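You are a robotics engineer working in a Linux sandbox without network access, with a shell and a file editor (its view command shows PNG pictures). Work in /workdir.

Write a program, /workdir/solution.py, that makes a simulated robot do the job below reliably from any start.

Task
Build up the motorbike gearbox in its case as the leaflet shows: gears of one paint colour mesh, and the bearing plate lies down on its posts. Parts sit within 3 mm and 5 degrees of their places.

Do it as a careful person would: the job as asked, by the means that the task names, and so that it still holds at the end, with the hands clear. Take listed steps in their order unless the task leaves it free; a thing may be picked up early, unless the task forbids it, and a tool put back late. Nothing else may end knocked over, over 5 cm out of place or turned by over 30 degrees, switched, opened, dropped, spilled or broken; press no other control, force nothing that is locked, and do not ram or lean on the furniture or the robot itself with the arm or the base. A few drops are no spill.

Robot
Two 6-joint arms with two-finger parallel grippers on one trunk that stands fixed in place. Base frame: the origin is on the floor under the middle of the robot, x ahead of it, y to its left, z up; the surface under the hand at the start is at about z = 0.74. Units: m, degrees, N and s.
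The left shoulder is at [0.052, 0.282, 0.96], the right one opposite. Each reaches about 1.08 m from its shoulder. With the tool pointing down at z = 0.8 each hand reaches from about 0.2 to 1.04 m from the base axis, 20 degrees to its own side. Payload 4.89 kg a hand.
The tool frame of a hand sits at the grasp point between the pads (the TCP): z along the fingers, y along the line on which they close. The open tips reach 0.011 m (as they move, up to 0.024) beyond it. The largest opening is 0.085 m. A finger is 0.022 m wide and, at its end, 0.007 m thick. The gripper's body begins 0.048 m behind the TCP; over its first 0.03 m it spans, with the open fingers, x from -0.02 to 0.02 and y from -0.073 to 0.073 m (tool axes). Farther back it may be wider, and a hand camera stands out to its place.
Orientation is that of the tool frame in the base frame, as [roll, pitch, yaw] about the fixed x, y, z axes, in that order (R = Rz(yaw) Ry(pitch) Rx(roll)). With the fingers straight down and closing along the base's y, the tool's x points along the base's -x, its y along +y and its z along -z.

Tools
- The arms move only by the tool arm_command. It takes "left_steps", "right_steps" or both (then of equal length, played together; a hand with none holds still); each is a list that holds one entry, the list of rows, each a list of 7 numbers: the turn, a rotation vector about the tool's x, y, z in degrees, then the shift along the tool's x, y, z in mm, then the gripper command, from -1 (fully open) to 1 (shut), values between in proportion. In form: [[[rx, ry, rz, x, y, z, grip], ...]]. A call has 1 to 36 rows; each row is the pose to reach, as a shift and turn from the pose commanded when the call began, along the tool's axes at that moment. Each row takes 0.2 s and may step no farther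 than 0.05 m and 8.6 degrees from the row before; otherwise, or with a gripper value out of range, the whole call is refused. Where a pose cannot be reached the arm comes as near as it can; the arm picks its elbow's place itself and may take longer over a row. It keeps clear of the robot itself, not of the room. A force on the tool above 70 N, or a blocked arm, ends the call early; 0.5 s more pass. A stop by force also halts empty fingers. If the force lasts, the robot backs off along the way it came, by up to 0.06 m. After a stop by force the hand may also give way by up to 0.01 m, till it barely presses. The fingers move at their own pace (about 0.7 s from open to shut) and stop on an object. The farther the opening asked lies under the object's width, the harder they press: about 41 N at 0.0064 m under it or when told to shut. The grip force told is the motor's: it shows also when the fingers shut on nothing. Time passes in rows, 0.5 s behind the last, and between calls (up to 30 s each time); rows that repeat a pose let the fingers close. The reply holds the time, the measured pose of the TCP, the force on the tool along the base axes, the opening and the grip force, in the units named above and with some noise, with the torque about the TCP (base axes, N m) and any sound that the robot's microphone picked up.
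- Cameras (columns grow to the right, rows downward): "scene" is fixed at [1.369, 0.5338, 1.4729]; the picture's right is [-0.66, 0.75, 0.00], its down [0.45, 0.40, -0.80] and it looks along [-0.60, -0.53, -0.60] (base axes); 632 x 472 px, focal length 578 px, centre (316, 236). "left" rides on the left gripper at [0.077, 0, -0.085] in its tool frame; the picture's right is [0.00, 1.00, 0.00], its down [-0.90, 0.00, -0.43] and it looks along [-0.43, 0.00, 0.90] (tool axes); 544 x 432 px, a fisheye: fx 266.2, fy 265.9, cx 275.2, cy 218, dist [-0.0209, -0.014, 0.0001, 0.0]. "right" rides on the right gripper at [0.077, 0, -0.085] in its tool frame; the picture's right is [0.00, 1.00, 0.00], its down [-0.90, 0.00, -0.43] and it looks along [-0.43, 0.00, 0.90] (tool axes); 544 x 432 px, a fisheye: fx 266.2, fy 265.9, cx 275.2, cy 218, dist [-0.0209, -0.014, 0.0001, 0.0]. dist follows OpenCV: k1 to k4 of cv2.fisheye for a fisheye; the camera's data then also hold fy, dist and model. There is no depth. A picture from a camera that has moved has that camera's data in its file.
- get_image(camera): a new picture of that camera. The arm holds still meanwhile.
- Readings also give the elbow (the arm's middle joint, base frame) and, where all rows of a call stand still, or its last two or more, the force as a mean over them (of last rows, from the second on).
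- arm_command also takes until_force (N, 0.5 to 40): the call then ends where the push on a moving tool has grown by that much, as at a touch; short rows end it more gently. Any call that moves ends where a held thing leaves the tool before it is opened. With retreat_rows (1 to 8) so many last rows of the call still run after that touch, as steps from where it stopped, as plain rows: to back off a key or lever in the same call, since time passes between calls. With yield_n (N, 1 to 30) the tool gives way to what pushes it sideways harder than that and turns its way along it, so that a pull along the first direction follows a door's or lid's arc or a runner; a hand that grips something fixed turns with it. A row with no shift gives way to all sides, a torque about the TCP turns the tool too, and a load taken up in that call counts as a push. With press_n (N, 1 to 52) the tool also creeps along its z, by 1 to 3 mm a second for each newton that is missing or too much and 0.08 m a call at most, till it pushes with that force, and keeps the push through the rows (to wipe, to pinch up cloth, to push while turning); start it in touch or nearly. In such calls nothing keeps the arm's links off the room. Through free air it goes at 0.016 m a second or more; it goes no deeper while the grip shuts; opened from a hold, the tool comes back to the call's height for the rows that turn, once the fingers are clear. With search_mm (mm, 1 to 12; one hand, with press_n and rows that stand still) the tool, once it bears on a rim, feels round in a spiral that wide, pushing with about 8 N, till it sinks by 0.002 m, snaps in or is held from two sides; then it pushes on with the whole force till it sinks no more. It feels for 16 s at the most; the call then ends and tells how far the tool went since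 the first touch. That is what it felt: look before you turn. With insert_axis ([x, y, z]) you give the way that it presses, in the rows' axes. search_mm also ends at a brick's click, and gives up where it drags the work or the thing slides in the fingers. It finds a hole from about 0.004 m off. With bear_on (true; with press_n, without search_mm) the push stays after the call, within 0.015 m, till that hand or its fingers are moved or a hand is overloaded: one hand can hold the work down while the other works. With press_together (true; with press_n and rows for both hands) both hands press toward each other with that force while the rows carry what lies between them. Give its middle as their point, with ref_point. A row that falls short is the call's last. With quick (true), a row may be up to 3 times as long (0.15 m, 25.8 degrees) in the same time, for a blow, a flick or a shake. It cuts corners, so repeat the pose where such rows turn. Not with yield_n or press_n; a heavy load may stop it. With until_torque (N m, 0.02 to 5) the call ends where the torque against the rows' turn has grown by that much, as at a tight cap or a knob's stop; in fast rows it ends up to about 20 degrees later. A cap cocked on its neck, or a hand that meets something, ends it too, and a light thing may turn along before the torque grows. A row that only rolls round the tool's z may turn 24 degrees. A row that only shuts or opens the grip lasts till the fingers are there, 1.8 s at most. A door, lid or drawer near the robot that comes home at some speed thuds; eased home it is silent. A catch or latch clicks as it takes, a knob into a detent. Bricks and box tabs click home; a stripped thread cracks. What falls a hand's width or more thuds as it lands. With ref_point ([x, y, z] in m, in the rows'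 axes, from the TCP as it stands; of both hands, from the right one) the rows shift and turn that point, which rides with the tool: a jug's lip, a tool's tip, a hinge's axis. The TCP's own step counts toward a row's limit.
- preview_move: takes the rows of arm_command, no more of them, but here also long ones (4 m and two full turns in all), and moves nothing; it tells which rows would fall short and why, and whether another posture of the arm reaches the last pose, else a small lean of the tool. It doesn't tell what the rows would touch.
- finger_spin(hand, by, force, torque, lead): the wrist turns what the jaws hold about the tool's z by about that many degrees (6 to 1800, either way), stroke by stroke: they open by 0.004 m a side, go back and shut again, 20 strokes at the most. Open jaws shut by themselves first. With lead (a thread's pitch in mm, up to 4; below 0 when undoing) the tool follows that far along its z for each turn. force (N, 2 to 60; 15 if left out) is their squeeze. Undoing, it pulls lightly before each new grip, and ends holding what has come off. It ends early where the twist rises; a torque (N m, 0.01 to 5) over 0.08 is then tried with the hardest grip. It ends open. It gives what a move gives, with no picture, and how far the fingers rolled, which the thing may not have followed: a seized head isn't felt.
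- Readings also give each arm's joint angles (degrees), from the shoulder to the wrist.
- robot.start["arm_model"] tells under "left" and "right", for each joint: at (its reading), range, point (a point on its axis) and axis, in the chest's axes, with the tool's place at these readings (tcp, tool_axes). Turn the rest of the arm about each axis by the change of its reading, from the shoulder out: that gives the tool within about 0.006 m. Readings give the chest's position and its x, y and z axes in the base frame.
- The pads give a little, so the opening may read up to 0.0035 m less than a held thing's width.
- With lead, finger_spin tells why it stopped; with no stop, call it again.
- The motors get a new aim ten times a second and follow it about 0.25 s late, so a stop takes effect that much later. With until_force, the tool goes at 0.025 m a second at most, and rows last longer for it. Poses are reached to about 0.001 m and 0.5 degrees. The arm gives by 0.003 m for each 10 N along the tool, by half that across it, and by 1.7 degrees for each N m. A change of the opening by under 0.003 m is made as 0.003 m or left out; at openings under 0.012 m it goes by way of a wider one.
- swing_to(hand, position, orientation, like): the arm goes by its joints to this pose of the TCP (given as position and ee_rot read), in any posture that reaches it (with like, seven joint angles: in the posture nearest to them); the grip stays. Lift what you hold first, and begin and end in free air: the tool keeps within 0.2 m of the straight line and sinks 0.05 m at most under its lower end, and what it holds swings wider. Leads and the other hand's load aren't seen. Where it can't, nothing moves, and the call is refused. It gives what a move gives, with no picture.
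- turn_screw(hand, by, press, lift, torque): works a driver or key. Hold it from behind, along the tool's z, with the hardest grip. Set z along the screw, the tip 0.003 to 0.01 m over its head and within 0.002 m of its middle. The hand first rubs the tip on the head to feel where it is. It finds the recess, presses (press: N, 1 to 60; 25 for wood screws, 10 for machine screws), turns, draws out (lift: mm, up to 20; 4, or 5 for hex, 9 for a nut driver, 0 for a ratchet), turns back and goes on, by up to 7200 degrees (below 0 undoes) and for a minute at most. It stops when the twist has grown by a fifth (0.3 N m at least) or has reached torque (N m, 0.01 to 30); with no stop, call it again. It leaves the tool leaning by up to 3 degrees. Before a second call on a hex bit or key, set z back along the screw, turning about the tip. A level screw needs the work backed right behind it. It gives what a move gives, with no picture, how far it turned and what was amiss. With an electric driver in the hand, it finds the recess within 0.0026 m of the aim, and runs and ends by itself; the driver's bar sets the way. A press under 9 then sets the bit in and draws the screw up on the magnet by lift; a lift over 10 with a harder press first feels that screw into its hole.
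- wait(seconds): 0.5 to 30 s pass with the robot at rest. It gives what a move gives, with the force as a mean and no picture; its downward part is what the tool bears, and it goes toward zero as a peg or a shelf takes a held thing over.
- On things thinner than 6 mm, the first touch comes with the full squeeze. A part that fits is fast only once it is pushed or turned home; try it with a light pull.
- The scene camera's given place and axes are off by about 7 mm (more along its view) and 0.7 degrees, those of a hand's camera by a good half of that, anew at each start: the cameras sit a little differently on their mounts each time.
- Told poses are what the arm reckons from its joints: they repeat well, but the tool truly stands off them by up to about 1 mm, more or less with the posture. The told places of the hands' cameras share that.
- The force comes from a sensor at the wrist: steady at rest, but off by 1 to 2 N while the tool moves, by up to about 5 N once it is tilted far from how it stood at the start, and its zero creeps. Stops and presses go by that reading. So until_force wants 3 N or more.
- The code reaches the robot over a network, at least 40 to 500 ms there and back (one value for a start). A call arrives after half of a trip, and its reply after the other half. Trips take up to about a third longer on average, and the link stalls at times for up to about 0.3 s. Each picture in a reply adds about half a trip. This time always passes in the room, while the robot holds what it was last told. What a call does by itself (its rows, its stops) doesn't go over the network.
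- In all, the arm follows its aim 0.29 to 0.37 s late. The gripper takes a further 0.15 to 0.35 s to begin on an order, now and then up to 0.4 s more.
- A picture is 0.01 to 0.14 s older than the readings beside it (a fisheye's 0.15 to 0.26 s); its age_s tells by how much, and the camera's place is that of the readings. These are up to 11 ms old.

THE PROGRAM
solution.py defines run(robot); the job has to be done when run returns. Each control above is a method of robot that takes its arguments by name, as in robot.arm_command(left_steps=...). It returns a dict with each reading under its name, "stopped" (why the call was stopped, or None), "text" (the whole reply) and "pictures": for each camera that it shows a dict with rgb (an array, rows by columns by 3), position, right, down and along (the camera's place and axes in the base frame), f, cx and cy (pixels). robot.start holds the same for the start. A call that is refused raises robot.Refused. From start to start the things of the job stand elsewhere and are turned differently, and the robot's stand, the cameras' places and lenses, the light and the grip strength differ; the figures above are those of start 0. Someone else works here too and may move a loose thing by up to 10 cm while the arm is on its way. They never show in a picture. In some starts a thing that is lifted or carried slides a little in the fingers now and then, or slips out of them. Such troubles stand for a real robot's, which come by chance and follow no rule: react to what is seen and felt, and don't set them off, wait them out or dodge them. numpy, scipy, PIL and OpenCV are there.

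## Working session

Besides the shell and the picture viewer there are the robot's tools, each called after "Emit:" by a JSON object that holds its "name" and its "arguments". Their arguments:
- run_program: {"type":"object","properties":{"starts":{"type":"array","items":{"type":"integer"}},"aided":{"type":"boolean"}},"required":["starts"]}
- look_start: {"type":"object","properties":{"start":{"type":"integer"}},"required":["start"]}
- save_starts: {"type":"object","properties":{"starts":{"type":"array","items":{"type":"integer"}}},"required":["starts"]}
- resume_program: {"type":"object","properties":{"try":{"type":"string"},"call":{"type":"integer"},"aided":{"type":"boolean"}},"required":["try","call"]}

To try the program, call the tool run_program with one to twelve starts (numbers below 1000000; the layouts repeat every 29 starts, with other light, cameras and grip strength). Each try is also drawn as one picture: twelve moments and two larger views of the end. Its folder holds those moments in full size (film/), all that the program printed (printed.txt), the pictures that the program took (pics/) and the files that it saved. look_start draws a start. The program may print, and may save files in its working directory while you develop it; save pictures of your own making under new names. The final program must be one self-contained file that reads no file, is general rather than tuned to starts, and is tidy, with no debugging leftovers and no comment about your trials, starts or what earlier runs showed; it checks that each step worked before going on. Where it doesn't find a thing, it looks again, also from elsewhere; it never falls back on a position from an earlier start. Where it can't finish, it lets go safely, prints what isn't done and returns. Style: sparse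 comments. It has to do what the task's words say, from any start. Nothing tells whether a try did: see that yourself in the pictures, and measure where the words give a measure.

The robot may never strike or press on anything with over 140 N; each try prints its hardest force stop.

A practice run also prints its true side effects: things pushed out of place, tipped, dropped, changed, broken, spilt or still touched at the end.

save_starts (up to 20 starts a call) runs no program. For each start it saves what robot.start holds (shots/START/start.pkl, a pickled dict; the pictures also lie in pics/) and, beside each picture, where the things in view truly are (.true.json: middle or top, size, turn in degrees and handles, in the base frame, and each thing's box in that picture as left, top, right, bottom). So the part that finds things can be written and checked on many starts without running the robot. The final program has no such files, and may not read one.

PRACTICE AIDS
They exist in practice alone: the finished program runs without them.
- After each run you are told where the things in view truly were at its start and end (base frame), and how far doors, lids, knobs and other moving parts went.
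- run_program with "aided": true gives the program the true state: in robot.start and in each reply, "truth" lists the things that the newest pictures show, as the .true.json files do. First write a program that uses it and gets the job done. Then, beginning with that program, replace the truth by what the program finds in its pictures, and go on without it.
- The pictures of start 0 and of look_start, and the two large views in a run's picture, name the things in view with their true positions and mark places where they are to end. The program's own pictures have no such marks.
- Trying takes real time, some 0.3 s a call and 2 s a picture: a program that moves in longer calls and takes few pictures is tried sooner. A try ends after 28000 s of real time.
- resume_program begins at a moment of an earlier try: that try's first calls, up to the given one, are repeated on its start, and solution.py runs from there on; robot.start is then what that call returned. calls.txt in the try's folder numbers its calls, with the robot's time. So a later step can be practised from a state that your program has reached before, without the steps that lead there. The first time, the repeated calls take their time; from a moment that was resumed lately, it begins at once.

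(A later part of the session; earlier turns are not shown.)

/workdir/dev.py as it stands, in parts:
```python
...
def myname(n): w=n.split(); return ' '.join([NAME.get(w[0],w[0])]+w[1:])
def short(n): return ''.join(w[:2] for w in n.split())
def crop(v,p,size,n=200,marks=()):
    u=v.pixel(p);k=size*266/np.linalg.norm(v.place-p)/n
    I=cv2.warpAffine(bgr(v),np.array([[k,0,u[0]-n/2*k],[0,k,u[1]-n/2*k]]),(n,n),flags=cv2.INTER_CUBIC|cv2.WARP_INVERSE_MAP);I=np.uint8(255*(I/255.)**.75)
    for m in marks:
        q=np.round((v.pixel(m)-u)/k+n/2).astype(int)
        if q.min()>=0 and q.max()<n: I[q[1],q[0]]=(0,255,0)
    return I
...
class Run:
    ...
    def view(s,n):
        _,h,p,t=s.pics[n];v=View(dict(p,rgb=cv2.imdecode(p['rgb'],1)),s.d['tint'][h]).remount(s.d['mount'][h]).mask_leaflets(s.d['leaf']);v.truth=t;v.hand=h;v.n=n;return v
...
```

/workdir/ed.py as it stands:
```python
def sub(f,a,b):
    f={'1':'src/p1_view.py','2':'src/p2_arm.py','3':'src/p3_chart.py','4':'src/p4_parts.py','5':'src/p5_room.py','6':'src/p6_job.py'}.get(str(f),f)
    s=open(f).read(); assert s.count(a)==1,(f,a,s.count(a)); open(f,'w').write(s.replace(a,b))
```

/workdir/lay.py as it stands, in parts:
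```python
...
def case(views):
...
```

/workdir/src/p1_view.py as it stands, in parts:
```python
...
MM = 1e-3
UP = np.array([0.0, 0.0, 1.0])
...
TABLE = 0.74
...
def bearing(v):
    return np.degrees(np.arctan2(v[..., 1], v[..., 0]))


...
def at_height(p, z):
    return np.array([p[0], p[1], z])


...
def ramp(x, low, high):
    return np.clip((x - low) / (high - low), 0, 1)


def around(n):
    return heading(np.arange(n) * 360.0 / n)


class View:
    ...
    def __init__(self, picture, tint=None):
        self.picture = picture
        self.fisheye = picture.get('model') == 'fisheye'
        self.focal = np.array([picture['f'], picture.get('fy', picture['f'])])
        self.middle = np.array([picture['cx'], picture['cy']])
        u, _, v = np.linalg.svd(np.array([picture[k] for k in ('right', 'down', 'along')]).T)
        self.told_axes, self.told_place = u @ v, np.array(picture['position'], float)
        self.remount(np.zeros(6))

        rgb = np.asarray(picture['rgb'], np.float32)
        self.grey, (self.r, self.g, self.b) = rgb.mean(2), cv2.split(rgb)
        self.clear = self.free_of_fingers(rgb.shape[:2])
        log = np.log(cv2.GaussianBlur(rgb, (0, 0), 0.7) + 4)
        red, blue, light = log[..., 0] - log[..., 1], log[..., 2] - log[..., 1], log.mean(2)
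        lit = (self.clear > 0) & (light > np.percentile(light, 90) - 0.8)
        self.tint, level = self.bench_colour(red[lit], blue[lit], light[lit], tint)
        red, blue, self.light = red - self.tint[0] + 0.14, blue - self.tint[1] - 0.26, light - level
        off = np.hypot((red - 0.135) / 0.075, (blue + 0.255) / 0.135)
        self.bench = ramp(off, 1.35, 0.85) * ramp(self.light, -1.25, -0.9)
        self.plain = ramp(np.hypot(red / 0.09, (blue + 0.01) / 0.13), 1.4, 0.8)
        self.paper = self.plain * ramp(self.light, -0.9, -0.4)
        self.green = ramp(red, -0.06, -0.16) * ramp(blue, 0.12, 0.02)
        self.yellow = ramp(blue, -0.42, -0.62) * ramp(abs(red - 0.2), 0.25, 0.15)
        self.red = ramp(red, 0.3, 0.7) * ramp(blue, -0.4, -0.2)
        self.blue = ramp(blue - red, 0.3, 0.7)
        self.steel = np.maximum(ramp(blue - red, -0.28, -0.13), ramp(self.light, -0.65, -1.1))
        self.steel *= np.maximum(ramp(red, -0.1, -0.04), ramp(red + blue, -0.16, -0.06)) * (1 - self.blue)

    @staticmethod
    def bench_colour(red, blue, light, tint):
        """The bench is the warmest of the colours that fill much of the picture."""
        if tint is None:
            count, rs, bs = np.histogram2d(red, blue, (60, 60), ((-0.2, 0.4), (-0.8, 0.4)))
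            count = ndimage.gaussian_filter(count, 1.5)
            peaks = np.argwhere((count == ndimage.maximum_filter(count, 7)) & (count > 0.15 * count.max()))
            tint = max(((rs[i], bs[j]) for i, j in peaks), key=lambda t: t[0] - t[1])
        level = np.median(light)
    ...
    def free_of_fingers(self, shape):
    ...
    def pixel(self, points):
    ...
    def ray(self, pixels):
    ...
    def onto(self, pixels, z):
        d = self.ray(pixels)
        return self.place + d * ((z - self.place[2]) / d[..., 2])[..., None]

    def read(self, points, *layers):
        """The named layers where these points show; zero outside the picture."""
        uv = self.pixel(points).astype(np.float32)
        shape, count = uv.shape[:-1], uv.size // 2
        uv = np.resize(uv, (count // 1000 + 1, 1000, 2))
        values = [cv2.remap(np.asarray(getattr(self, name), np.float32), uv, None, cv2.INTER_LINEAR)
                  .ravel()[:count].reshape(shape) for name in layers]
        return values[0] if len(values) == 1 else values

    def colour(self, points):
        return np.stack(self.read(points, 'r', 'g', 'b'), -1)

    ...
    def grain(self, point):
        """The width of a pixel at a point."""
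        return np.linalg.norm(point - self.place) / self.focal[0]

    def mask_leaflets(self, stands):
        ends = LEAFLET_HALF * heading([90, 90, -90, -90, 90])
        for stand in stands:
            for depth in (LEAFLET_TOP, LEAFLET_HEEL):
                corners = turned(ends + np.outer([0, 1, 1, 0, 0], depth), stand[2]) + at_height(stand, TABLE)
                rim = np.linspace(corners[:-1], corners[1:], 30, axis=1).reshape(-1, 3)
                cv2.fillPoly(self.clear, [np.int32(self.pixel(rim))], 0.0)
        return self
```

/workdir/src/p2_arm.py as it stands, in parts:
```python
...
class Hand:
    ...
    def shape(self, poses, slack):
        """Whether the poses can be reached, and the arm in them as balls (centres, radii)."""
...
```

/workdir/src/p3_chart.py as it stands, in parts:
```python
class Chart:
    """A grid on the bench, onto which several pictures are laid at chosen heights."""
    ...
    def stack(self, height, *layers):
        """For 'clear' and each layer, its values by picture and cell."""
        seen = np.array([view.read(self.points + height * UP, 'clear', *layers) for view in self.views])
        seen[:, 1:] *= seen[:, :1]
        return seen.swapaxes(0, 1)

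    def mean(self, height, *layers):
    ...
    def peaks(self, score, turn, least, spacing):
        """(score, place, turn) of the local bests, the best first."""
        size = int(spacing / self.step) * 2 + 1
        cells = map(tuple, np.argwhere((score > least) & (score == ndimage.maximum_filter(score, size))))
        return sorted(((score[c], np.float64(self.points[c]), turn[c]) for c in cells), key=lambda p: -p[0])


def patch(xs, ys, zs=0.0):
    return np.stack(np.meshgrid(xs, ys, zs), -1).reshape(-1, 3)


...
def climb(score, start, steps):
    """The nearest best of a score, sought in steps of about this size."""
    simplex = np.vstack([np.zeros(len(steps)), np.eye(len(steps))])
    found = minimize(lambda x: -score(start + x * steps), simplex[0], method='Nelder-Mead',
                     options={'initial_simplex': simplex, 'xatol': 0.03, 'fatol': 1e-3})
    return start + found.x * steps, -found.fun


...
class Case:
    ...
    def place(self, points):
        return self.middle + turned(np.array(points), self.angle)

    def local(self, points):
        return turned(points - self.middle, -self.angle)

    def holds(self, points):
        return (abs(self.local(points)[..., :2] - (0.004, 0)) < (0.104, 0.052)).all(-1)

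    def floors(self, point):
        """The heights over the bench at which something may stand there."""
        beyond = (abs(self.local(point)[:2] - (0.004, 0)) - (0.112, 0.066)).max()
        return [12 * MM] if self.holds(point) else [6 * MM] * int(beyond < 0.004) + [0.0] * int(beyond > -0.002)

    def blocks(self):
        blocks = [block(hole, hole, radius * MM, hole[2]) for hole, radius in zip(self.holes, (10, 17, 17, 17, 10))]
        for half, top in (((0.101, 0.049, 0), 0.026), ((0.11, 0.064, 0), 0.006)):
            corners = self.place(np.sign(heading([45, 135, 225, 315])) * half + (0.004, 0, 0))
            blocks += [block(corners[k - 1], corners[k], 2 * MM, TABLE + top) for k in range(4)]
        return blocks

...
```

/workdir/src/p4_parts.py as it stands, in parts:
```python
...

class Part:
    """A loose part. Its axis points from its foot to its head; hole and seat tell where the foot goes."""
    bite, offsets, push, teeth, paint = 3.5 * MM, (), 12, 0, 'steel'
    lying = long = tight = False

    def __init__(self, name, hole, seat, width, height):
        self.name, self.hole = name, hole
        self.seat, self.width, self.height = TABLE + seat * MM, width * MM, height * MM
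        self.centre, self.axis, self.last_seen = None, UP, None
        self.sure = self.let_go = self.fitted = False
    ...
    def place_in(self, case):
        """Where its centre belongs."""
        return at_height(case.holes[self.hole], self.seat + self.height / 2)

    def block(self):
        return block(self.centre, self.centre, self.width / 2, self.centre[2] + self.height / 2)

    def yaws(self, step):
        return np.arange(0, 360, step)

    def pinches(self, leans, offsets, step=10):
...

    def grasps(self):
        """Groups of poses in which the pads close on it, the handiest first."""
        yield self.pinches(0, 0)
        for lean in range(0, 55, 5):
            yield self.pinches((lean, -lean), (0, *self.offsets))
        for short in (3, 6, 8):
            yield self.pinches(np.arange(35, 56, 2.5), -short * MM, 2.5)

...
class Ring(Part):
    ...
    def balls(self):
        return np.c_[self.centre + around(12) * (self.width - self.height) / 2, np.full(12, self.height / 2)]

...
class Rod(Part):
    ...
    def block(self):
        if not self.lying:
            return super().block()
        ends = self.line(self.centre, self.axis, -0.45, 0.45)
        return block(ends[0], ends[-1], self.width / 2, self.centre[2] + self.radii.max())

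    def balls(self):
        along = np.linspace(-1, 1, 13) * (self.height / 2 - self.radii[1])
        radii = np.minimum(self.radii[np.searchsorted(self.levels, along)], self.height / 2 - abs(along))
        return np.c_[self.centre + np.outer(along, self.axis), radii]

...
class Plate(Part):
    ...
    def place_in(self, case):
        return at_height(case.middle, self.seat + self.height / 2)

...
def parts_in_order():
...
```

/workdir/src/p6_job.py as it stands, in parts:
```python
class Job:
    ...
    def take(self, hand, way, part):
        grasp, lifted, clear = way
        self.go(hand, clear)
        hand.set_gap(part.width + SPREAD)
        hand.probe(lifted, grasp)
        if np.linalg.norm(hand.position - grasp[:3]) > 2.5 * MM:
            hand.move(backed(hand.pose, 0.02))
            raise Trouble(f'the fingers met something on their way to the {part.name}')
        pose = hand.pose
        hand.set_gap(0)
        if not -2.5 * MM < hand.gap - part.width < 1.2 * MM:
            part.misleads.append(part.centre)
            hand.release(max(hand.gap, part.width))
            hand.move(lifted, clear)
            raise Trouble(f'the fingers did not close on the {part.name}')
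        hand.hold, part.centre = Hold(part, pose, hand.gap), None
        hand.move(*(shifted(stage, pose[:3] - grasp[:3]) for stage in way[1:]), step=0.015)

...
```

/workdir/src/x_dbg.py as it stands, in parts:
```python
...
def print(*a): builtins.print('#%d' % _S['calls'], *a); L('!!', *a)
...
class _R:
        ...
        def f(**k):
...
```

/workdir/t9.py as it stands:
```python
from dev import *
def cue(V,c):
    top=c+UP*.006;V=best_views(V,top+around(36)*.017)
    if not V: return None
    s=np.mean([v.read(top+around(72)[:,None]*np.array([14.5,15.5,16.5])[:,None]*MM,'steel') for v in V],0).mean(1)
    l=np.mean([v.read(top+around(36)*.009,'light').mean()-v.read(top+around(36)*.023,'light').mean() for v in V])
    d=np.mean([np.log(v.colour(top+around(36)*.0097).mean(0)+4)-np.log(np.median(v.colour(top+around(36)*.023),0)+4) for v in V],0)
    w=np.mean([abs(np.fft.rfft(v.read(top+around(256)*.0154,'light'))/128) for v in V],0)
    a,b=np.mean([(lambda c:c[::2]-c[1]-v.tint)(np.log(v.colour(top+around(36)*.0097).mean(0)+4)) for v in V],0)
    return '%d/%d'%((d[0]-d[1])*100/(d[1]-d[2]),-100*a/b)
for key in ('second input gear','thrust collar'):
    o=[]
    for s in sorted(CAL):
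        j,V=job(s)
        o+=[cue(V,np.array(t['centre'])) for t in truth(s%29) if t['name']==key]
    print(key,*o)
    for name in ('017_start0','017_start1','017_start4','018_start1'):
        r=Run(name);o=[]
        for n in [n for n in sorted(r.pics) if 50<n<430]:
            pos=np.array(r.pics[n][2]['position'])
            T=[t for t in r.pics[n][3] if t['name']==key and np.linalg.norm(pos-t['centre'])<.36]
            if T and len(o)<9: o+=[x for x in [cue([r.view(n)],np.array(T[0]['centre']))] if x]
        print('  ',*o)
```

```bash
cd /workdir && python3 - <<'E'
from ed import sub
sub(1,"""        rgb = np.asarray(picture['rgb'], np.float32)
        self.grey, (self.r, self.g, self.b) = rgb.mean(2), cv2.split(rgb)
        self.clear = self.free_of_fingers(rgb.shape[:2])
""","""        rgb = np.asarray(picture['rgb'], np.float32)
        clear = self.free_of_fingers(rgb.shape[:2])
""")
sub(1,"lit = (self.clear > 0)","lit = (clear > 0)")
a=open('src/p1_view.py').read()
i=a.index("        red, blue, self.light = red");k=a.index("    @staticmethod")
a=a[:i]+"""        red, blue, light = red - self.tint[0] + 0.14, blue - self.tint[1] - 0.26, light - level
        bench = ramp(np.hypot((red - 0.135) / 0.075, (blue + 0.255) / 0.135), 1.35, 0.85) * ramp(light, -1.25, -0.9)
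        plain = ramp(np.hypot(red / 0.09, (blue + 0.01) / 0.13), 1.4, 0.8)
        steel = np.maximum(ramp(blue - red, -0.28, -0.13), ramp(light, -0.65, -1.1)) * ramp(blue - red, 0.7, 0.3)
        shares = dict(zip('rgb', cv2.split(rgb / 255)), clear=clear, bench=bench, plain=plain,
                      paper=plain * ramp(light, -0.9, -0.4),
                      steel=steel * np.maximum(ramp(red, -0.1, -0.04), ramp(red + blue, -0.16, -0.06)),
                      green=ramp(red, -0.06, -0.16) * ramp(blue, 0.12, 0.02),
                      yellow=ramp(blue, -0.42, -0.62) * ramp(abs(red - 0.2), 0.25, 0.15),
                      red=ramp(red, 0.3, 0.7) * ramp(blue, -0.4, -0.2),
                      blue=ramp(blue - red, 0.3, 0.7))
        self.layers = {'light': light, 'grey': rgb.mean(2)}
        self.layers.update((name, np.uint8(255 * share + 0.5)) for name, share in shares.items())

"""+a[k:]
open('src/p1_view.py','w').write(a)
sub(1,"""        values = [cv2.remap(np.asarray(getattr(self, name), np.float32), uv, None, cv2.INTER_LINEAR)
                  .ravel()[:count].reshape(shape) for name in layers]
""","""        values = [cv2.remap(np.asarray(layer, np.float32), uv, None, cv2.INTER_LINEAR).ravel()[:count].reshape(shape)
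                  / (255 if layer.dtype == np.uint8 else 1) for layer in map(self.layers.get, layers)]
""")
sub(1,"return np.stack(self.read(points, 'r', 'g', 'b'), -1)","return 255 * np.stack(self.read(points, 'r', 'g', 'b'), -1)")
sub(1,"cv2.fillPoly(self.clear, [np.int32(self.pixel(rim))], 0.0)","cv2.fillPoly(self.layers['clear'], [np.int32(self.pixel(rim))], 0)")
open('drops.py','w').write('''from dev import *
def drops(pat='027_*'):
    """(run, name, part index, views before, views after, first round, truth)"""
    for d in sorted(glob.glob('runs/'+pat+'/log.pkl')):
        name=d.split('/')[1];r=Run(name);S=[l.split() for l in open('runs/%s/dbg.txt'%name) if 'SNAP' in l]
        N=[[n for n in sorted(r.pics) if int(s[3])<n<=int(s[0])] for s in S]
        def T(ns):
            o=[]
            for n in ns:
                o+=[t for t in r.pics[n][3] if not any(u['name']==t['name'] and np.linalg.norm(np.subtract(u['centre'],t['centre']))<.004 for u in o)]
            return o
        for k in range(1,len(S)):
            p=parts_in_order()[int(S[k][5])];a=T(N[k-1])
            t=[t for t in T(N[k]) if myname(t['name'])==p.name and not any(np.linalg.norm(np.subtract(u['centre'],t['centre']))<.004 for u in a)]
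            yield r,name,int(S[k][5]),N[k-1],N[k],int(S[0][5]),t
if __name__=='__main__':
    I=[]
    for r,name,k,A,B,K,t in drops():
        print(name[9:],short(parts_in_order()[k].name),len(B),[((r.case.local(np.array(u['centre']))*1e3).round().astype(int).tolist(),u['tilt']) for u in t])
        if t:
            c=np.array(t[-1]['centre']);V=[r.view(n) for n in B];V=sorted([v for v in V if v.read(c+around(8)*.02,'clear').min()>.9] or V,key=lambda v:v.grain(c))
            I.append(crop(V[0],c,.2 if k==15 else .12,200));cv2.putText(I[-1],name[9:]+short(parts_in_order()[k].name),(2,12),0,.45,(0,255,255))
    I+=[I[0]*0]*(-len(I)%7);cv2.imwrite('v/a.png',np.vstack([np.hstack(I[k:k+7]) for k in range(0,len(I),7)]))
''')
E
rm -f v/a.png; python3 drops.py
```

```text
59 insh 8 [([-47, -313, 8], 93)]
59 oush 8 [([91, -228, 8], 93)]
59 reinge 8 [([-113, 70, 10], 16)]
59 bepl 8 [([53, 84, 22], 164)]
67 whouge 8 [([22, 174, 6], 180)]
67 whinge 8 [([-221, -245, 6], 180)]
67 yeinge 8 [([-10, 114, 6], 180)]
67 thco 8 []
67 cado 8 []
67 sedr 8 []
72 yeouge 8 [([51, -102, 6], 180)]
72 yeinge 8 [([-1, -141, 6], 0)]
72 thco 8 [([-25, -17, 23], 90)]
72 cado 8 [([-50, 23, 17], 90)]
72 cado 8 [([77, -18, 17], 90)]
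72 bepl 8 [([67, -68, 22], 31)]
73 reouge 8 [([22, -145, 11], 16)]
73 reinge 8 [([-61, -6, 51], 90)]
73 thco 8 [([16, 32, 17], 0)]
73 cado 8 [([-8, 27, 17], 90)]
73 sedr 8 [([-131, 20, 49], 0)]
75 blinge 8 [([-225, 189, 6], 180)]
75 blouge 8 [([-34, 26, 28], 144)]
75 thco 8 [([-78, 30, 23], 90)]
75 thco 8 [([2, -91, 5], 0)]
75 cado 8 [([71, -114, 5], 90)]
75 bepl 8 [([77, -135, 12], 20)]
82 thco 8 []
82 thco 8 []
82 cado 8 []
82 cado 8 []
82 sedr 8 []
82 bepl 8 []
```

View /workdir/v/a.png

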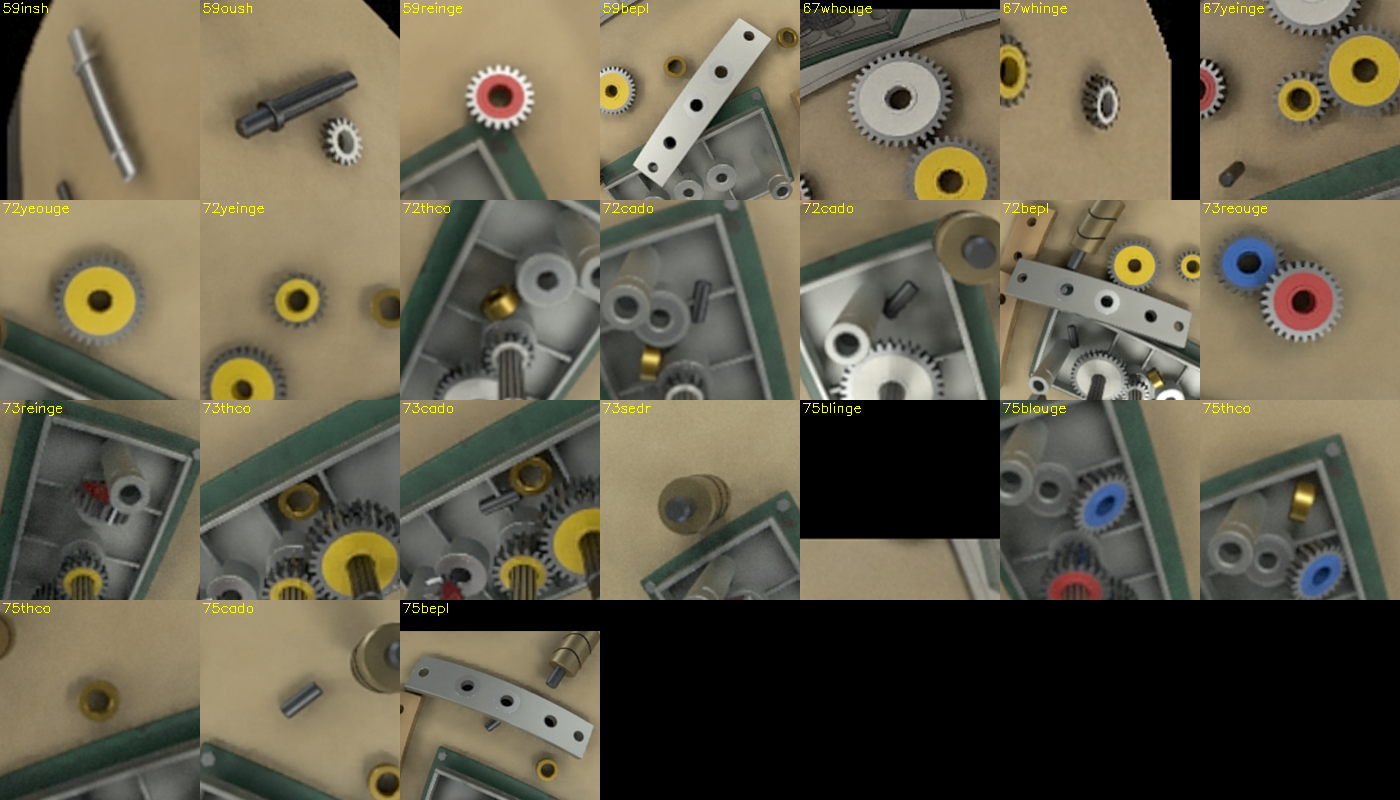

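```bash
cd /workdir && rm -f v/a.png; cat > t10.py <<'E'
from drops import *
def change(v,o):
    h,w=v.layers['grey'].shape;px=np.stack(np.meshgrid(np.arange(w),np.arange(h)),-1)
    P=v.place+v.ray(px)*0.25
    a,b=(np.log(cv2.GaussianBlur(x.colour(P),(0,0),1)+12) for x in (v,o))
    d=a-b;d-=np.median(d[v.layers['clear']>0],0)
    return np.linalg.norm(d,axis=-1)
if __name__=='__main__':
  I=[]
  for r,name,k,A,B,K,t in drops():
    if (name[9:],k) in (('82',10),('73',12)):
        print([len(r.pics[n][3]) for n in A+B],[ (np.linalg.norm(r.view(a).place-r.view(min(B,key=lambda b:np.linalg.norm(np.subtract(r.pics[a][2]['position'],r.pics[b][2]['position'])))).place)*1e3).round(1) for a in A])
        for b in B[::2]:
            a=min(A,key=lambda a:np.linalg.norm(np.subtract(r.pics[a][2]['position'],r.pics[b][2]['position'])))
            v=r.view(b);c=change(v,r.view(a));I.append(cv2.resize(np.vstack([bgr(v),np.uint8(np.clip(c*400,0,255))[...,None].repeat(3,2)]),None,fx=.62,fy=.62,interpolation=cv2.INTER_AREA))
  cv2.imwrite('v/a.png',np.vstack([np.hstack(I[k:k+4]) for k in range(0,len(I),4)]))
E
python3 t10.py
```

```text
[16, 16, 16, 16, 16, 16, 16, 16, 16, 16, 16, 16, 16, 16, 16, 16] [np.float64(1.1), np.float64(0.7), np.float64(0.9), np.float64(1.3), np.float64(2.4), np.float64(0.6), np.float64(1.3), np.float64(0.4)]
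[16, 16, 16, 16, 16, 16, 16, 16, 0, 0, 0, 0, 0, 0, 0, 0] [np.float64(1.4), np.float64(1.1), np.float64(1.4), np.float64(0.9), np.float64(0.5), np.float64(1.3), np.float64(0.7), np.float64(1.1)]
```

View /workdir/v/a.png

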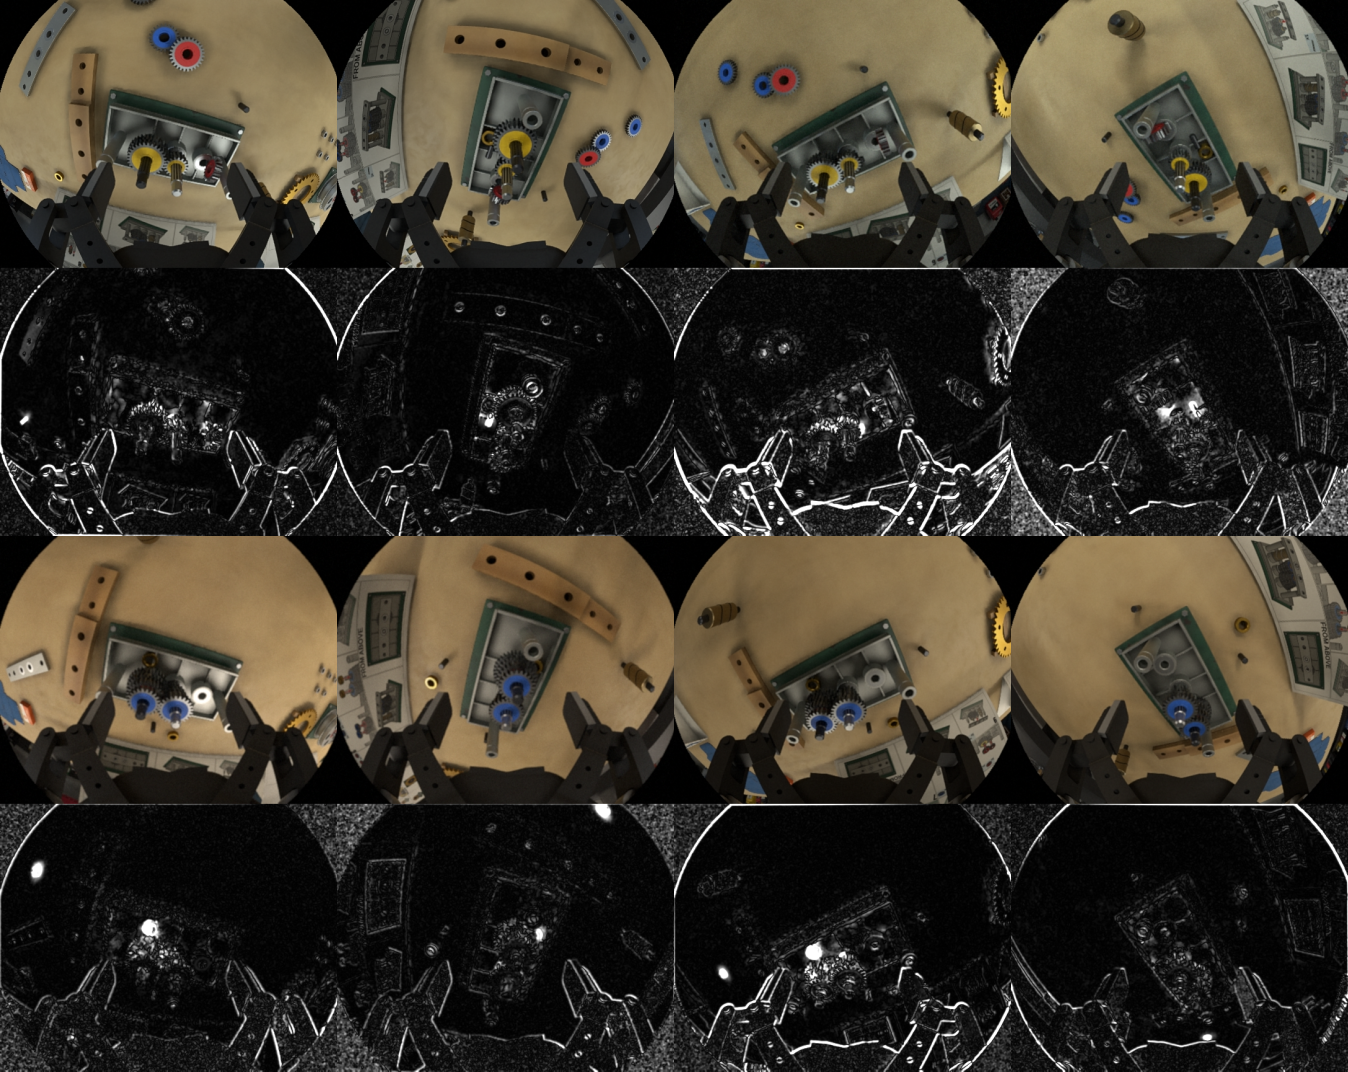

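```bash
cd /workdir && cat > src/p5b_fall.py <<'E'


class Change:
    """What pictures show that earlier ones from the same poses did not, apart from the parts that are known."""

    def __init__(self, pairs, case, fixed, known):
        self.views, self.case = [view for view, _ in pairs], case
        for view, earlier in pairs:
            points = view.place + view.ray(np.indices(view.layers['grey'].shape).T.swapaxes(0, 1)[..., ::-1]) / 4
            step = np.subtract(*(np.log(cv2.GaussianBlur(v.colour(points), (0, 0), 0.8) + 12) for v in (view, earlier)))
            clear, bench = view.layers['clear'] * earlier.read(points, 'clear') > 250, view.layers['bench'] / 255
            step = np.linalg.norm(step - np.median(step[clear], 0), axis=-1)
            new = cv2.medianBlur(ramp(step, 0.15, 0.35), 3) * (1 - bench * ramp(view.layers['light'], -0.7, -0.4))
            clear &= ndimage.maximum_filter(self.heights(view, known), 5) == 0
            view.layers.update(gain=np.float32(new - (1 - new) * (0.6 + bench)) * clear, hidden=self.heights(view, fixed))

    @staticmethod
    def heights(view, blocks):
        """For each pixel, the height at which its ray meets one of the blocks."""
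        heights = np.zeros_like(view.layers['grey'])
        for z, b in itertools.product(TABLE + np.arange(2, 112, 2) * MM, blocks):
            if z < b[5] + MM:
                rim = np.vstack([at_height(end, z) + around(12) * b[4] for end in np.linspace(b[:2], b[2:4], 5)])
                for piece in np.lib.stride_tricks.sliding_window_view(view.pixel(rim), (24, 2))[::12, 0]:
                    fill_hull(heights, piece, z)
        return heights

    def blobs(self, size):
        """Where several pictures agree on something new, the plainest first."""
        chart = Chart(self.views, self.case.middle - 0.45, self.case.middle + 0.45, 4 * MM)
        levels, votes = np.arange(6, 125, 8) * MM, []
        for height in levels:
            _, gain, hidden = chart.stack(height, 'gain', 'hidden')
            votes.append(ndimage.gaussian_filter(np.maximum((gain * (hidden < TABLE + height)).sum(0) - 1, 0), size / 0.016))
        return [place + height * UP for _, place, height in chart.peaks(np.max(votes, 0), levels[np.argmax(votes, 0)], 0.2, size)]

    def cover(self, part, state, grow=0):
        """The gain of each pixel that the part covers in this state (centre, rotation vector)."""
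        pieces, gains = state[:3] + part.pieces() @ Rotation.from_rotvec(state[3:]).as_matrix().T, []
        for view in self.views:
            pixels = view.pixel(pieces)
            low = np.int32(np.maximum(pixels.min((0, 1)) - 5, 0))
            high = np.int32(np.maximum(pixels.max((0, 1)) + 6, 0))
            gain, hidden = (view.layers[name][low[1]:high[1], low[0]:high[0]] for name in ('gain', 'hidden'))
            mask = np.zeros(gain.shape, np.uint8)
            for piece in pixels[:len(pixels) * bool(mask.size)]:
                fill_hull(mask, piece - low, 1)
            if grow and mask.size:
                mask = cv2.dilate(mask, None, iterations=grow) - cv2.dilate(mask, None)
            gains.append(gain[(mask > 0) & (hidden < state[2] + 2 * MM)])
        return np.concatenate(gains), pieces[..., 2].min()

    def fit(self, part, centre):
        """(likeness, centre, axis) of the part laid over what is new at a place."""
        def score(state):
            gains, lowest = self.cover(part, state)
            return gains.sum() * np.interp(lowest - TABLE, (-0.03, 0, 0.03), (0, 1, 0.95))

        steps = np.r_[np.full(3, 5 * MM), np.full(3, 0.25)]
        starts = [np.r_[centre, turn] for turn in part.turns()]
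        fits = [climb(score, start, steps) for start in sorted(starts, key=score)[-6:]]
        state, _ = climb(score, max(fits, key=lambda f: f[1])[0], steps)
        inside, outside = (gains[gains != 0] > 0 for gains, _ in (self.cover(part, state, grow) for grow in (0, 4)))
        axis = Rotation.from_rotvec(state[3:]).apply(UP)
        return inside.sum() / (inside.size + 50) - outside.sum() / (outside.size + 1), state[:3], axis * np.sign(axis[2])


def fill_hull(image, pixels, value):
    cv2.fillConvexPoly(image, cv2.convexHull(np.int32(pixels * 16)), value, shift=4)
E
python3 - <<'E'
from ed import sub
sub(4,"""    def yaws(self, step):
        return np.arange(0, 360, step)
""","""    def pieces(self):
        \"\"\"The corners of its convex pieces, its axis upright.\"\"\"
        return np.array([cylinder(self.width / 2 - 0.5 * MM, -self.height / 2, self.height / 2)])

    def turns(self):
        \"\"\"Rotation vectors for some of the ways in which it may have fallen.\"\"\"
        return np.vstack([np.zeros(3), around(8) * np.pi / 4, around(16)[:8] * np.pi / 2])

    def yaws(self, step):
        return np.arange(0, 360, step)
""")
sub(4,"""class Part:
""","""def cylinder(radius, low, high):
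    return np.vstack([around(12) * radius + z * UP for z in (low, high)])


class Part:
""")
sub(4,"""    def grasps(self):
        \"\"\"A lying one""","""    def pieces(self):
        return np.array([cylinder(*step) for step in zip(self.radii[1:], self.levels, self.levels[1:])])

    def grasps(self):
        \"\"\"A lying one""")
sub(4,"""    def yaws(self, step):
        return bearing(self.axis) + np.array([0, 180])
""","""    def pieces(self):
        return np.array([patch((-0.005, 0.005), (-0.02, 0.02), (z, z + 0.048)) for z in np.arange(-2, 2) * 0.048])

    def turns(self):
        return Rotation.from_euler('yz', patch(90, np.arange(0, 180, 10))[:, :2], degrees=True).as_rotvec()

    def yaws(self, step):
        return bearing(self.axis) + np.array([0, 180])
""")
open('t11.py','w').write('''from drops import *
I=[];sel=sys.argv[1:]
for r,name,k,A,B,K,t in drops():
    if name[9:] not in sel: continue
    t0=time.time();P=parts_in_order();p=P[k]
    near=lambda b:min(A,key=lambda a:np.linalg.norm(np.subtract(r.pics[a][2]['position'],r.pics[b][2]['position'])))
    for q in P[:K]: q.centre=q.place_in(r.case)
    ch=Change([(r.view(b),r.view(near(b))) for b in B],r.case,r.case.blocks(),[q.block() for q in P[:K]]);t1=time.time()
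    bl=ch.blobs(p.width)[:3];t2=time.time();F=sorted((ch.fit(p,c) for c in bl),key=lambda f:-f[0])
    if not F: print(name[9:],short(p.name),'none');continue
    q,c,ax=F[0]
    print(name[9:],short(p.name),'%.0f+%.0f+%.0fs'%(t1-t0,t2-t1,time.time()-t2),np.round([f[0] for f in F],2),(r.case.local(c)*1e3).round(),'tilt %d'%np.degrees(np.arccos(ax[2])),[(((u['centre']-c)*1e3).round().astype(int).tolist(),u['tilt']) for u in t])
    V=sorted([v for v in ch.views if v.read(c+around(8)*.02,'clear').min()>.9] or ch.views,key=lambda v:v.grain(c));p.centre,p.axis=c,ax
    m=p.balls()[:,:3] if k==15 else c+p.pieces().reshape(-1,3)@Rotation.align_vectors([ax],[UP])[0].as_matrix().T
    I.append(crop(V[0],c,.22 if k==15 else .11,170,m));cv2.putText(I[-1],name[9:]+short(p.name),(2,12),0,.45,(0,255,255))
I+=[I[0]*0]*(-len(I)%8);cv2.imwrite('v/d%s.png'%sel[0],np.vstack([np.hstack(I[k:k+8]) for k in range(0,len(I),8)]))
''')
E
(python3 t11.py 59 67 72 > v/k0.txt 2>&1 &); timeout 570 python3 t11.py 73 75 82 > v/k1.txt 2>&1; sleep 5; cat v/k0.txt v/k1.txt
```

```text
59 insh 1+0+3s [0.82 0.81 0.26] [ -48. -317.    6.] tilt 87 [([4, 0, 2], 93)]
59 oush 1+0+3s [0.7  0.21 0.12] [  90. -228.   10.] tilt 88 [([0, -1, -2], 93)]
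59 reinge 1+0+1s [0.69 0.03] [-111.   67.    8.] tilt 4 [([3, 2, 2], 16)]
59 bepl 1+0+3s [0.39] [53. 78. 24.] tilt 82 [([6, 1, -2], 164)]
67 whouge 1+0+1s [0.77] [ 23. 172.   7.] tilt 2 [([2, 1, -1], 180)]
67 whinge 1+0+1s [0.85] [-219. -243.    8.] tilt 9 [([-2, 2, -2], 180)]
67 yeinge 1+0+1s [0.73] [ -8. 114.   7.] tilt 2 [([0, 2, -1], 180)]
67 thco 1+0+1s [0.69 0.32] [ 31. -80.   6.] tilt 4 []
67 cado 1+0+1s [ 0.75 -0.   -0.02] [ 8. 18. 19.] tilt 87 []
67 sedr 1+0+1s [0.28 0.24 0.14] [  53. -187.    6.] tilt 45 []
72 yeouge 1+0+1s [0.65] [  52. -100.    6.] tilt 0 [([-2, 2, 0], 180)]
72 yeinge 1+0+1s [0.81] [   1. -141.    6.] tilt 1 [([0, 2, 0], 0)]
72 thco 1+0+1s [0.42] [-26. -19.  23.] tilt 7 [([2, -1, 0], 90)]
72 cado 1+0+2s [0.74 0.74 0.03] [-49.  23.  19.] tilt 87 [([1, 1, -2], 90)]
72 cado 1+0+1s [0.34 0.25] [ 75. -21.  16.] tilt 88 [([3, -3, 1], 90)]
72 bepl 1+0+8s [0.44 0.41 0.37] [ 67. -70.  25.] tilt 80 [([2, -1, -3], 31)]
73 reouge 1+0+1s [0.71] [  24. -147.   10.] tilt 8 [([1, 2, 1], 16)]
73 reinge 1+0+1s [0.51] [-58.  -3.  44.] tilt 52 [([-3, 2, 7], 90)]
73 thco 1+0+1s [0.46] [10. 36. 19.] tilt 25 [([-2, -6, -2], 0)]
73 cado 1+0+1s [ 0.37  0.26 -0.01] [-10.  30.  16.] tilt 75 [([-2, -3, 1], 90)]
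73 sedr 1+0+3s [0.69 0.3 ] [-130.   20.   49.] tilt 0 [([0, 1, 0], 0)]
75 blinge 1+0+1s [0.92] [-222.  188.    8.] tilt 3 [([1, 3, -2], 180)]
75 blouge 1+0+1s [0.66] [-35.  26.  30.] tilt 23 [([0, -1, -2], 144)]
75 thco 1+0+1s [0.42] [-79.  32.  23.] tilt 23 [([-2, -1, 0], 90)]
75 thco 1+0+1s [0.96] [  2. -91.   6.] tilt 4 [([0, 0, -1], 0)]
75 cado 1+0+2s [0.89 0.39 0.01] [  71. -115.    5.] tilt 88 [([1, -1, 0], 90)]
75 bepl 1+0+4s [0.72 0.72] [  78. -137.    5.] tilt 89 [([2, 2, 7], 20)]
82 thco 1+0+1s [0.72] [ 42. -35.  17.] tilt 58 []
82 thco 1+0+1s [0.53] [-45. 131.   6.] tilt 89 []
82 cado 1+0+2s [0.81 0.45 0.44] [-27. 156.   5.] tilt 89 []
82 cado 1+0+2s [0.81 0.44 0.28] [ 72. 136.   5.] tilt 89 []
82 sedr 1+0+0s [0.34] [  10. -176.    6.] tilt 45 []
82 bepl 1+0+4s [0.87 0.84] [ 93. 131.   7.] tilt 89 []
```

```bash
cd /workdir && rm -f v/a.png; python3 -c "
import cv2,numpy as np
cv2.imwrite('v/a.png',np.vstack([cv2.imread('v/d59.png'),cv2.imread('v/d73.png')]))"
```

```text
(no output)
```

View /workdir/v/a.png

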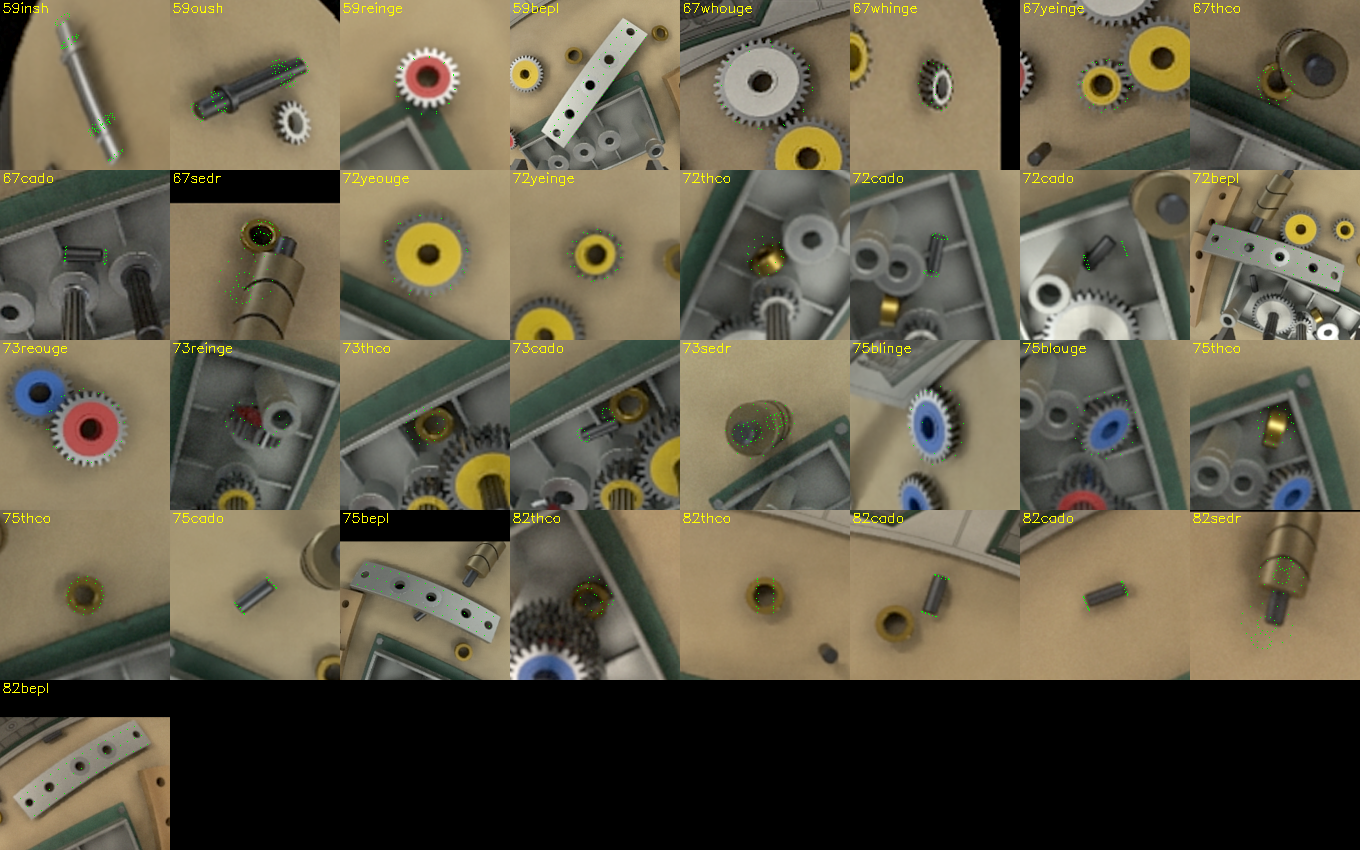

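```bash
cd /workdir && cat > src/p5b_fall.py <<'E'


def fill_hull(image, pixels, value):
    cv2.fillConvexPoly(image, cv2.convexHull(np.int32(pixels * 16)), value, shift=4)


def ray_heights(view, blocks):
    """For each pixel, the height at which its ray meets one of the blocks."""
    heights = np.zeros_like(view.layers['grey'])
    for z, b in itertools.product(TABLE + np.arange(2, 112, 2) * MM, blocks):
        if z < b[5] + MM:
            rims = view.pixel([at_height(p, z) + around(12) * b[4] for p in np.linspace(b[:2], b[2:4], 5)])
            for k in range(4):
                fill_hull(heights, np.vstack(rims[k:k + 2]), z)
    return heights


class Change:
    """What pictures show that earlier ones from the same poses did not, apart from the parts that are known."""

    def __init__(self, pairs, case, fixed, known):
        self.views, self.case = [view for view, _ in pairs], case
        for view, earlier in pairs:
            pixels = np.dstack(np.indices(view.layers['grey'].shape)[::-1])
            points = view.place + view.ray(pixels) * (view.place[2] - TABLE)
            clear = view.layers['clear'] * earlier.read(points, 'clear') > 250
            step = np.subtract(*(np.log(cv2.GaussianBlur(v.colour(points), (0, 0), 0.8) + 12) for v in (view, earlier)))
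            step -= np.median(step[clear], 0)
            new = cv2.medianBlur(ramp(abs(step.mean(2) + SH) - SH + 3 * step.std(2), A0, A1), 3)
            bench = view.layers['bench'] / 255 * ~case.holds(view.onto(pixels, TABLE))
            clear &= ndimage.maximum_filter(ray_heights(view, known), 5) == 0
            gain = (new * (1 - bench) - (1 - new) * (NEG + bench)) * clear
            view.layers.update(gain=np.float32(gain), hidden=ray_heights(view, fixed))

    def blobs(self, size):
        """Where several pictures agree on something new, the plainest first."""
        chart = Chart(self.views, self.case.middle - 0.45, self.case.middle + 0.45, 4 * MM)
        levels, votes = np.arange(6, 125, 8) * MM, []
        for height in levels:
            _, gain, hidden = chart.stack(height, 'gain', 'hidden')
            votes.append(ndimage.gaussian_filter(np.maximum((gain * (hidden < TABLE + height)).sum(0) - 1, 0), size / 0.016))
        peaks = chart.peaks(np.max(votes, 0), levels[np.argmax(votes, 0)], 0.2, size)
        return [place + height * UP for _, place, height in peaks]

    def covered(self, pieces, grow=0):
        """The gain of each pixel that shows these pieces, or of those in a band round them."""
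        gains = [[]]
        for view in self.views:
            pixels = view.pixel(pieces)
            low, high = np.int32(np.maximum([pixels.min((0, 1)) - 5, pixels.max((0, 1)) + 6], 0))
            gain, hidden = (view.layers[name][low[1]:high[1], low[0]:high[0]] for name in ('gain', 'hidden'))
            if gain.size:
                mask = np.zeros(gain.shape, np.uint8)
                for piece in pixels:
                    fill_hull(mask, piece - low, 1)
                if grow:
                    mask = cv2.dilate(mask, None, iterations=grow) - cv2.dilate(mask, None)
                gains.append(gain[(mask > 0) & (gain != 0) & (hidden < pieces[..., 2].mean() + 2 * MM)])
        return np.concatenate(gains)

    def fit(self, part, centre):
        """(likeness, centre, axis) of the part laid over what is new at a place."""
        shape, floor = part.pieces(), TABLE + self.case.floors(centre)[-1]

        def posed(state):
            pieces = state[:3] + shape @ Rotation.from_rotvec(state[3:]).as_matrix().T
            return pieces, max(floor - pieces[..., 2].min(), 0)

        def score(state):
            pieces, sunk = posed(state)
            return self.covered(pieces).sum() - 10 * (sunk / MM) ** 2

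        steps = np.r_[np.full(3, 5 * MM), np.full(3, 0.25)]
        starts = [np.r_[centre + posed(np.r_[centre, turn])[1] * UP, turn] for turn in part.turns()]
        state = max((climb(score, start, steps) for start in starts), key=lambda found: found[1])[0]
        state = climb(score, state, steps)[0]
        inside, outside = (self.covered(posed(state)[0], grow) > 0 for grow in (0, 4))
        axis = Rotation.from_rotvec(state[3:]).apply(UP)
        return inside.sum() / (inside.size + 50) - outside.sum() / (outside.size + 1), state[:3], axis * np.sign(axis[2])
E
cat > t11.sh <<'E'
for p in "$@"; do echo "== $p"; (PAR=$p python3 t11.py 59 67 72 > v/k0.txt 2>&1 &  PAR=$p python3 t11.py 73 75 82 > v/k1.txt 2>&1; wait); cat v/k0.txt v/k1.txt | tr '\n' '|'; echo; done
E
python3 - <<'E'
from ed import sub
sub('t11.py',"I=[];sel","import os,dev\nif os.environ.get('PAR'): dev.SH,dev.A0,dev.A1,dev.NEG=eval(os.environ['PAR'])\nHARD='59reinge 59bepl 67cado 67sedr 72thco 72cado 72bepl 73reouge 73reinge 73thco 73cado 75blouge 75thco 75bepl 82thco'\nI=[];sel")
sub('t11.py',"    near=lambda","    if name[9:]+short(p.name) not in HARD: continue\n    near=lambda")
sub('t11.py',"[:3];t2","[:2];t2")
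s=open('t11.py').read();i=s.index("    print(name[9:],short(p.name),'%.0f+");k=s.index("    V=sorted")
s=s[:i]+"    print(name[9:]+short(p.name),'%.2f'%q,*['e%.0f'%(np.linalg.norm(u['centre']-c)*1e3) for u in t],'t%d'%np.degrees(np.arccos(ax[2])),*['/%d'%u['tilt'] for u in t])\n"+s[k:];open('t11.py','w').write(s)
E
time sh t11.sh .1,.1,.3,.6 .15,.15,.4,.6 .1,.25,.5,.6 .1,.25,.5,1
```

```text
== .1,.1,.3,.6
59reinge 0.90 e2 t11 /16|59bepl 0.66 e3 t84 /164|67cado 0.66 t86|67sedr 0.66 t88|72thco 0.69 e3 t14 /90|72cado 0.59 e1 t86 /90|72cado 0.69 e1 t89 /90|72bepl 0.61 e2 t84 /31|73reouge 0.79 e1 t14 /16|73reinge 0.65 e2 t89 /90|73thco 0.65 e5 t9 /0|73cado 0.60 e1 t89 /90|75blouge 0.74 e3 t30 /144|75thco 0.78 e3 t20 /90|75thco 0.98 e2 t3 /0|75bepl 0.90 e2 t89 /20|82thco 0.81 t6|82thco 0.51 t88|
== .15,.15,.4,.6
59reinge 0.89 e2 t14 /16|59bepl 0.71 e3 t84 /164|67cado 0.54 t88|67sedr 0.43 t2|72thco 0.82 e4 t85 /90|72cado 0.30 e17 t86 /90|72cado 0.63 e2 t89 /90|72bepl 0.67 e1 t84 /31|73reouge 0.80 e1 t17 /16|73reinge 0.58 e2 t89 /90|73thco 0.69 e4 t8 /0|73cado 0.47 e3 t82 /90|75blouge 0.70 e2 t37 /144|75thco 0.80 e2 t23 /90|75thco 0.97 e1 t1 /0|75bepl 0.89 e3 t89 /20|82thco 0.83 t8|82thco 0.35 t89|
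== .1,.25,.5,.6
59reinge 0.86 e2 t15 /16|59bepl 0.70 e5 t82 /164|67cado 0.54 t88|67sedr 0.34 t3|72thco 0.81 e3 t85 /90|72cado 0.30 e18 t40 /90|72cado 0.63 e2 t89 /90|72bepl 0.63 e2 t86 /31|73reouge 0.80 e1 t17 /16|73reinge 0.54 e3 t89 /90|73thco 0.69 e4 t4 /0|73cado 0.52 e10 t42 /90|75blouge 0.68 e3 t34 /144|75thco 0.79 e2 t24 /90|75thco 0.97 e1 t1 /0|75bepl 0.86 e3 t89 /20|82thco 0.84 t3|82 thco none|
== .1,.25,.5,1
59reinge 0.84 e3 t14 /16|59bepl 0.68 e6 t82 /164|67cado 0.53 t86|67sedr 0.33 t1|72thco 0.82 e3 t87 /90|72cado 0.00 e25 t5 /90|72cado 0.61 e2 t89 /90|72bepl 0.63 e2 t86 /31|73reouge 0.78 e1 t17 /16|73reinge 0.53 e4 t89 /90|73thco 0.69 e4 t7 /0|73cado 0.46 e5 t84 /90|75blouge 0.68 e4 t37 /144|75thco 0.84 e2 t88 /90|75thco 0.97 e1 t3 /0|75bepl 0.83 e3 t89 /20|82thco 0.87 t15|82 thco none|
real	3m21.701s
user	6m18.411s
sys	0m4.957s
```

```bash
cd /workdir && python3 - <<'E'
from ed import sub
sub('src/p5b_fall.py',"""            new = cv2.medianBlur(ramp(abs(step.mean(2) + SH) - SH + 3 * step.std(2), A0, A1), 3)
""","""            step = cv2.medianBlur(abs(step.mean(2) + 0.1) - 0.1 + 3 * step.std(2), 3)
            new = ramp(step / np.clip(ndimage.maximum_filter(cv2.blur(step, (5, 5)), 13), A0, A1), SH, SH + 0.3)
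""")
E
sh t11.sh .25,.4,1,.8 .25,.4,1.4,.6 .15,.5,1.4,1 
```

```text
== .25,.4,1,.8
59reinge 0.82 e3 t13 /16|59bepl 0.70 e3 t82 /164|67cado 0.62 t66|67sedr 0.33 t1|72thco 0.83 e3 t88 /90|72cado 0.58 e1 t87 /90|72cado 0.66 e1 t89 /90|72bepl 0.65 e2 t85 /31|73reouge 0.78 e1 t18 /16|73reinge 0.53 e3 t88 /90|73thco 0.69 e4 t8 /0|73cado 0.58 e2 t89 /90|75blouge 0.68 e3 t36 /144|75thco 0.85 e2 t89 /90|75thco 0.97 e1 t3 /0|75bepl 0.90 e3 t89 /20|82thco 0.85 t4|82thco 0.45 t89|
== .25,.4,1.4,.6
59reinge 0.76 e3 t13 /16|59bepl 0.70 e349 t69 /164|67cado 0.63 t89|67sedr 0.24 t1|72thco 0.86 e1 t88 /90|72cado 0.60 e1 t88 /90|72cado 0.65 e1 t88 /90|72bepl 0.64 e2 t86 /31|73reouge 0.73 e1 t12 /16|73reinge 0.51 e3 t89 /90|73thco 0.72 e4 t8 /0|73cado 0.58 e2 t89 /90|75blouge 0.64 e5 t29 /144|75thco 0.88 e2 t88 /90|75thco 0.94 e1 t4 /0|75bepl 0.87 e2 t89 /20|82thco 0.84 t13|82thco 0.46 t89|
== .15,.5,1.4,1
59reinge 0.79 e3 t10 /16|59bepl 0.71 e3 t82 /164|67cado 0.63 t65|67sedr 0.33 t1|72thco 0.84 e2 t89 /90|72cado 0.61 e1 t89 /90|72cado 0.69 e1 t89 /90|72bepl 0.63 e2 t85 /31|73reouge 0.78 e1 t16 /16|73reinge 0.55 e3 t89 /90|73thco 0.70 e4 t2 /0|73cado 0.61 e2 t89 /90|75blouge 0.67 e4 t31 /144|75thco 0.86 e2 t88 /90|75thco 0.96 e1 t4 /0|75bepl 0.89 e2 t89 /20|82thco 0.85 t1|82thco 0.50 t89|
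```

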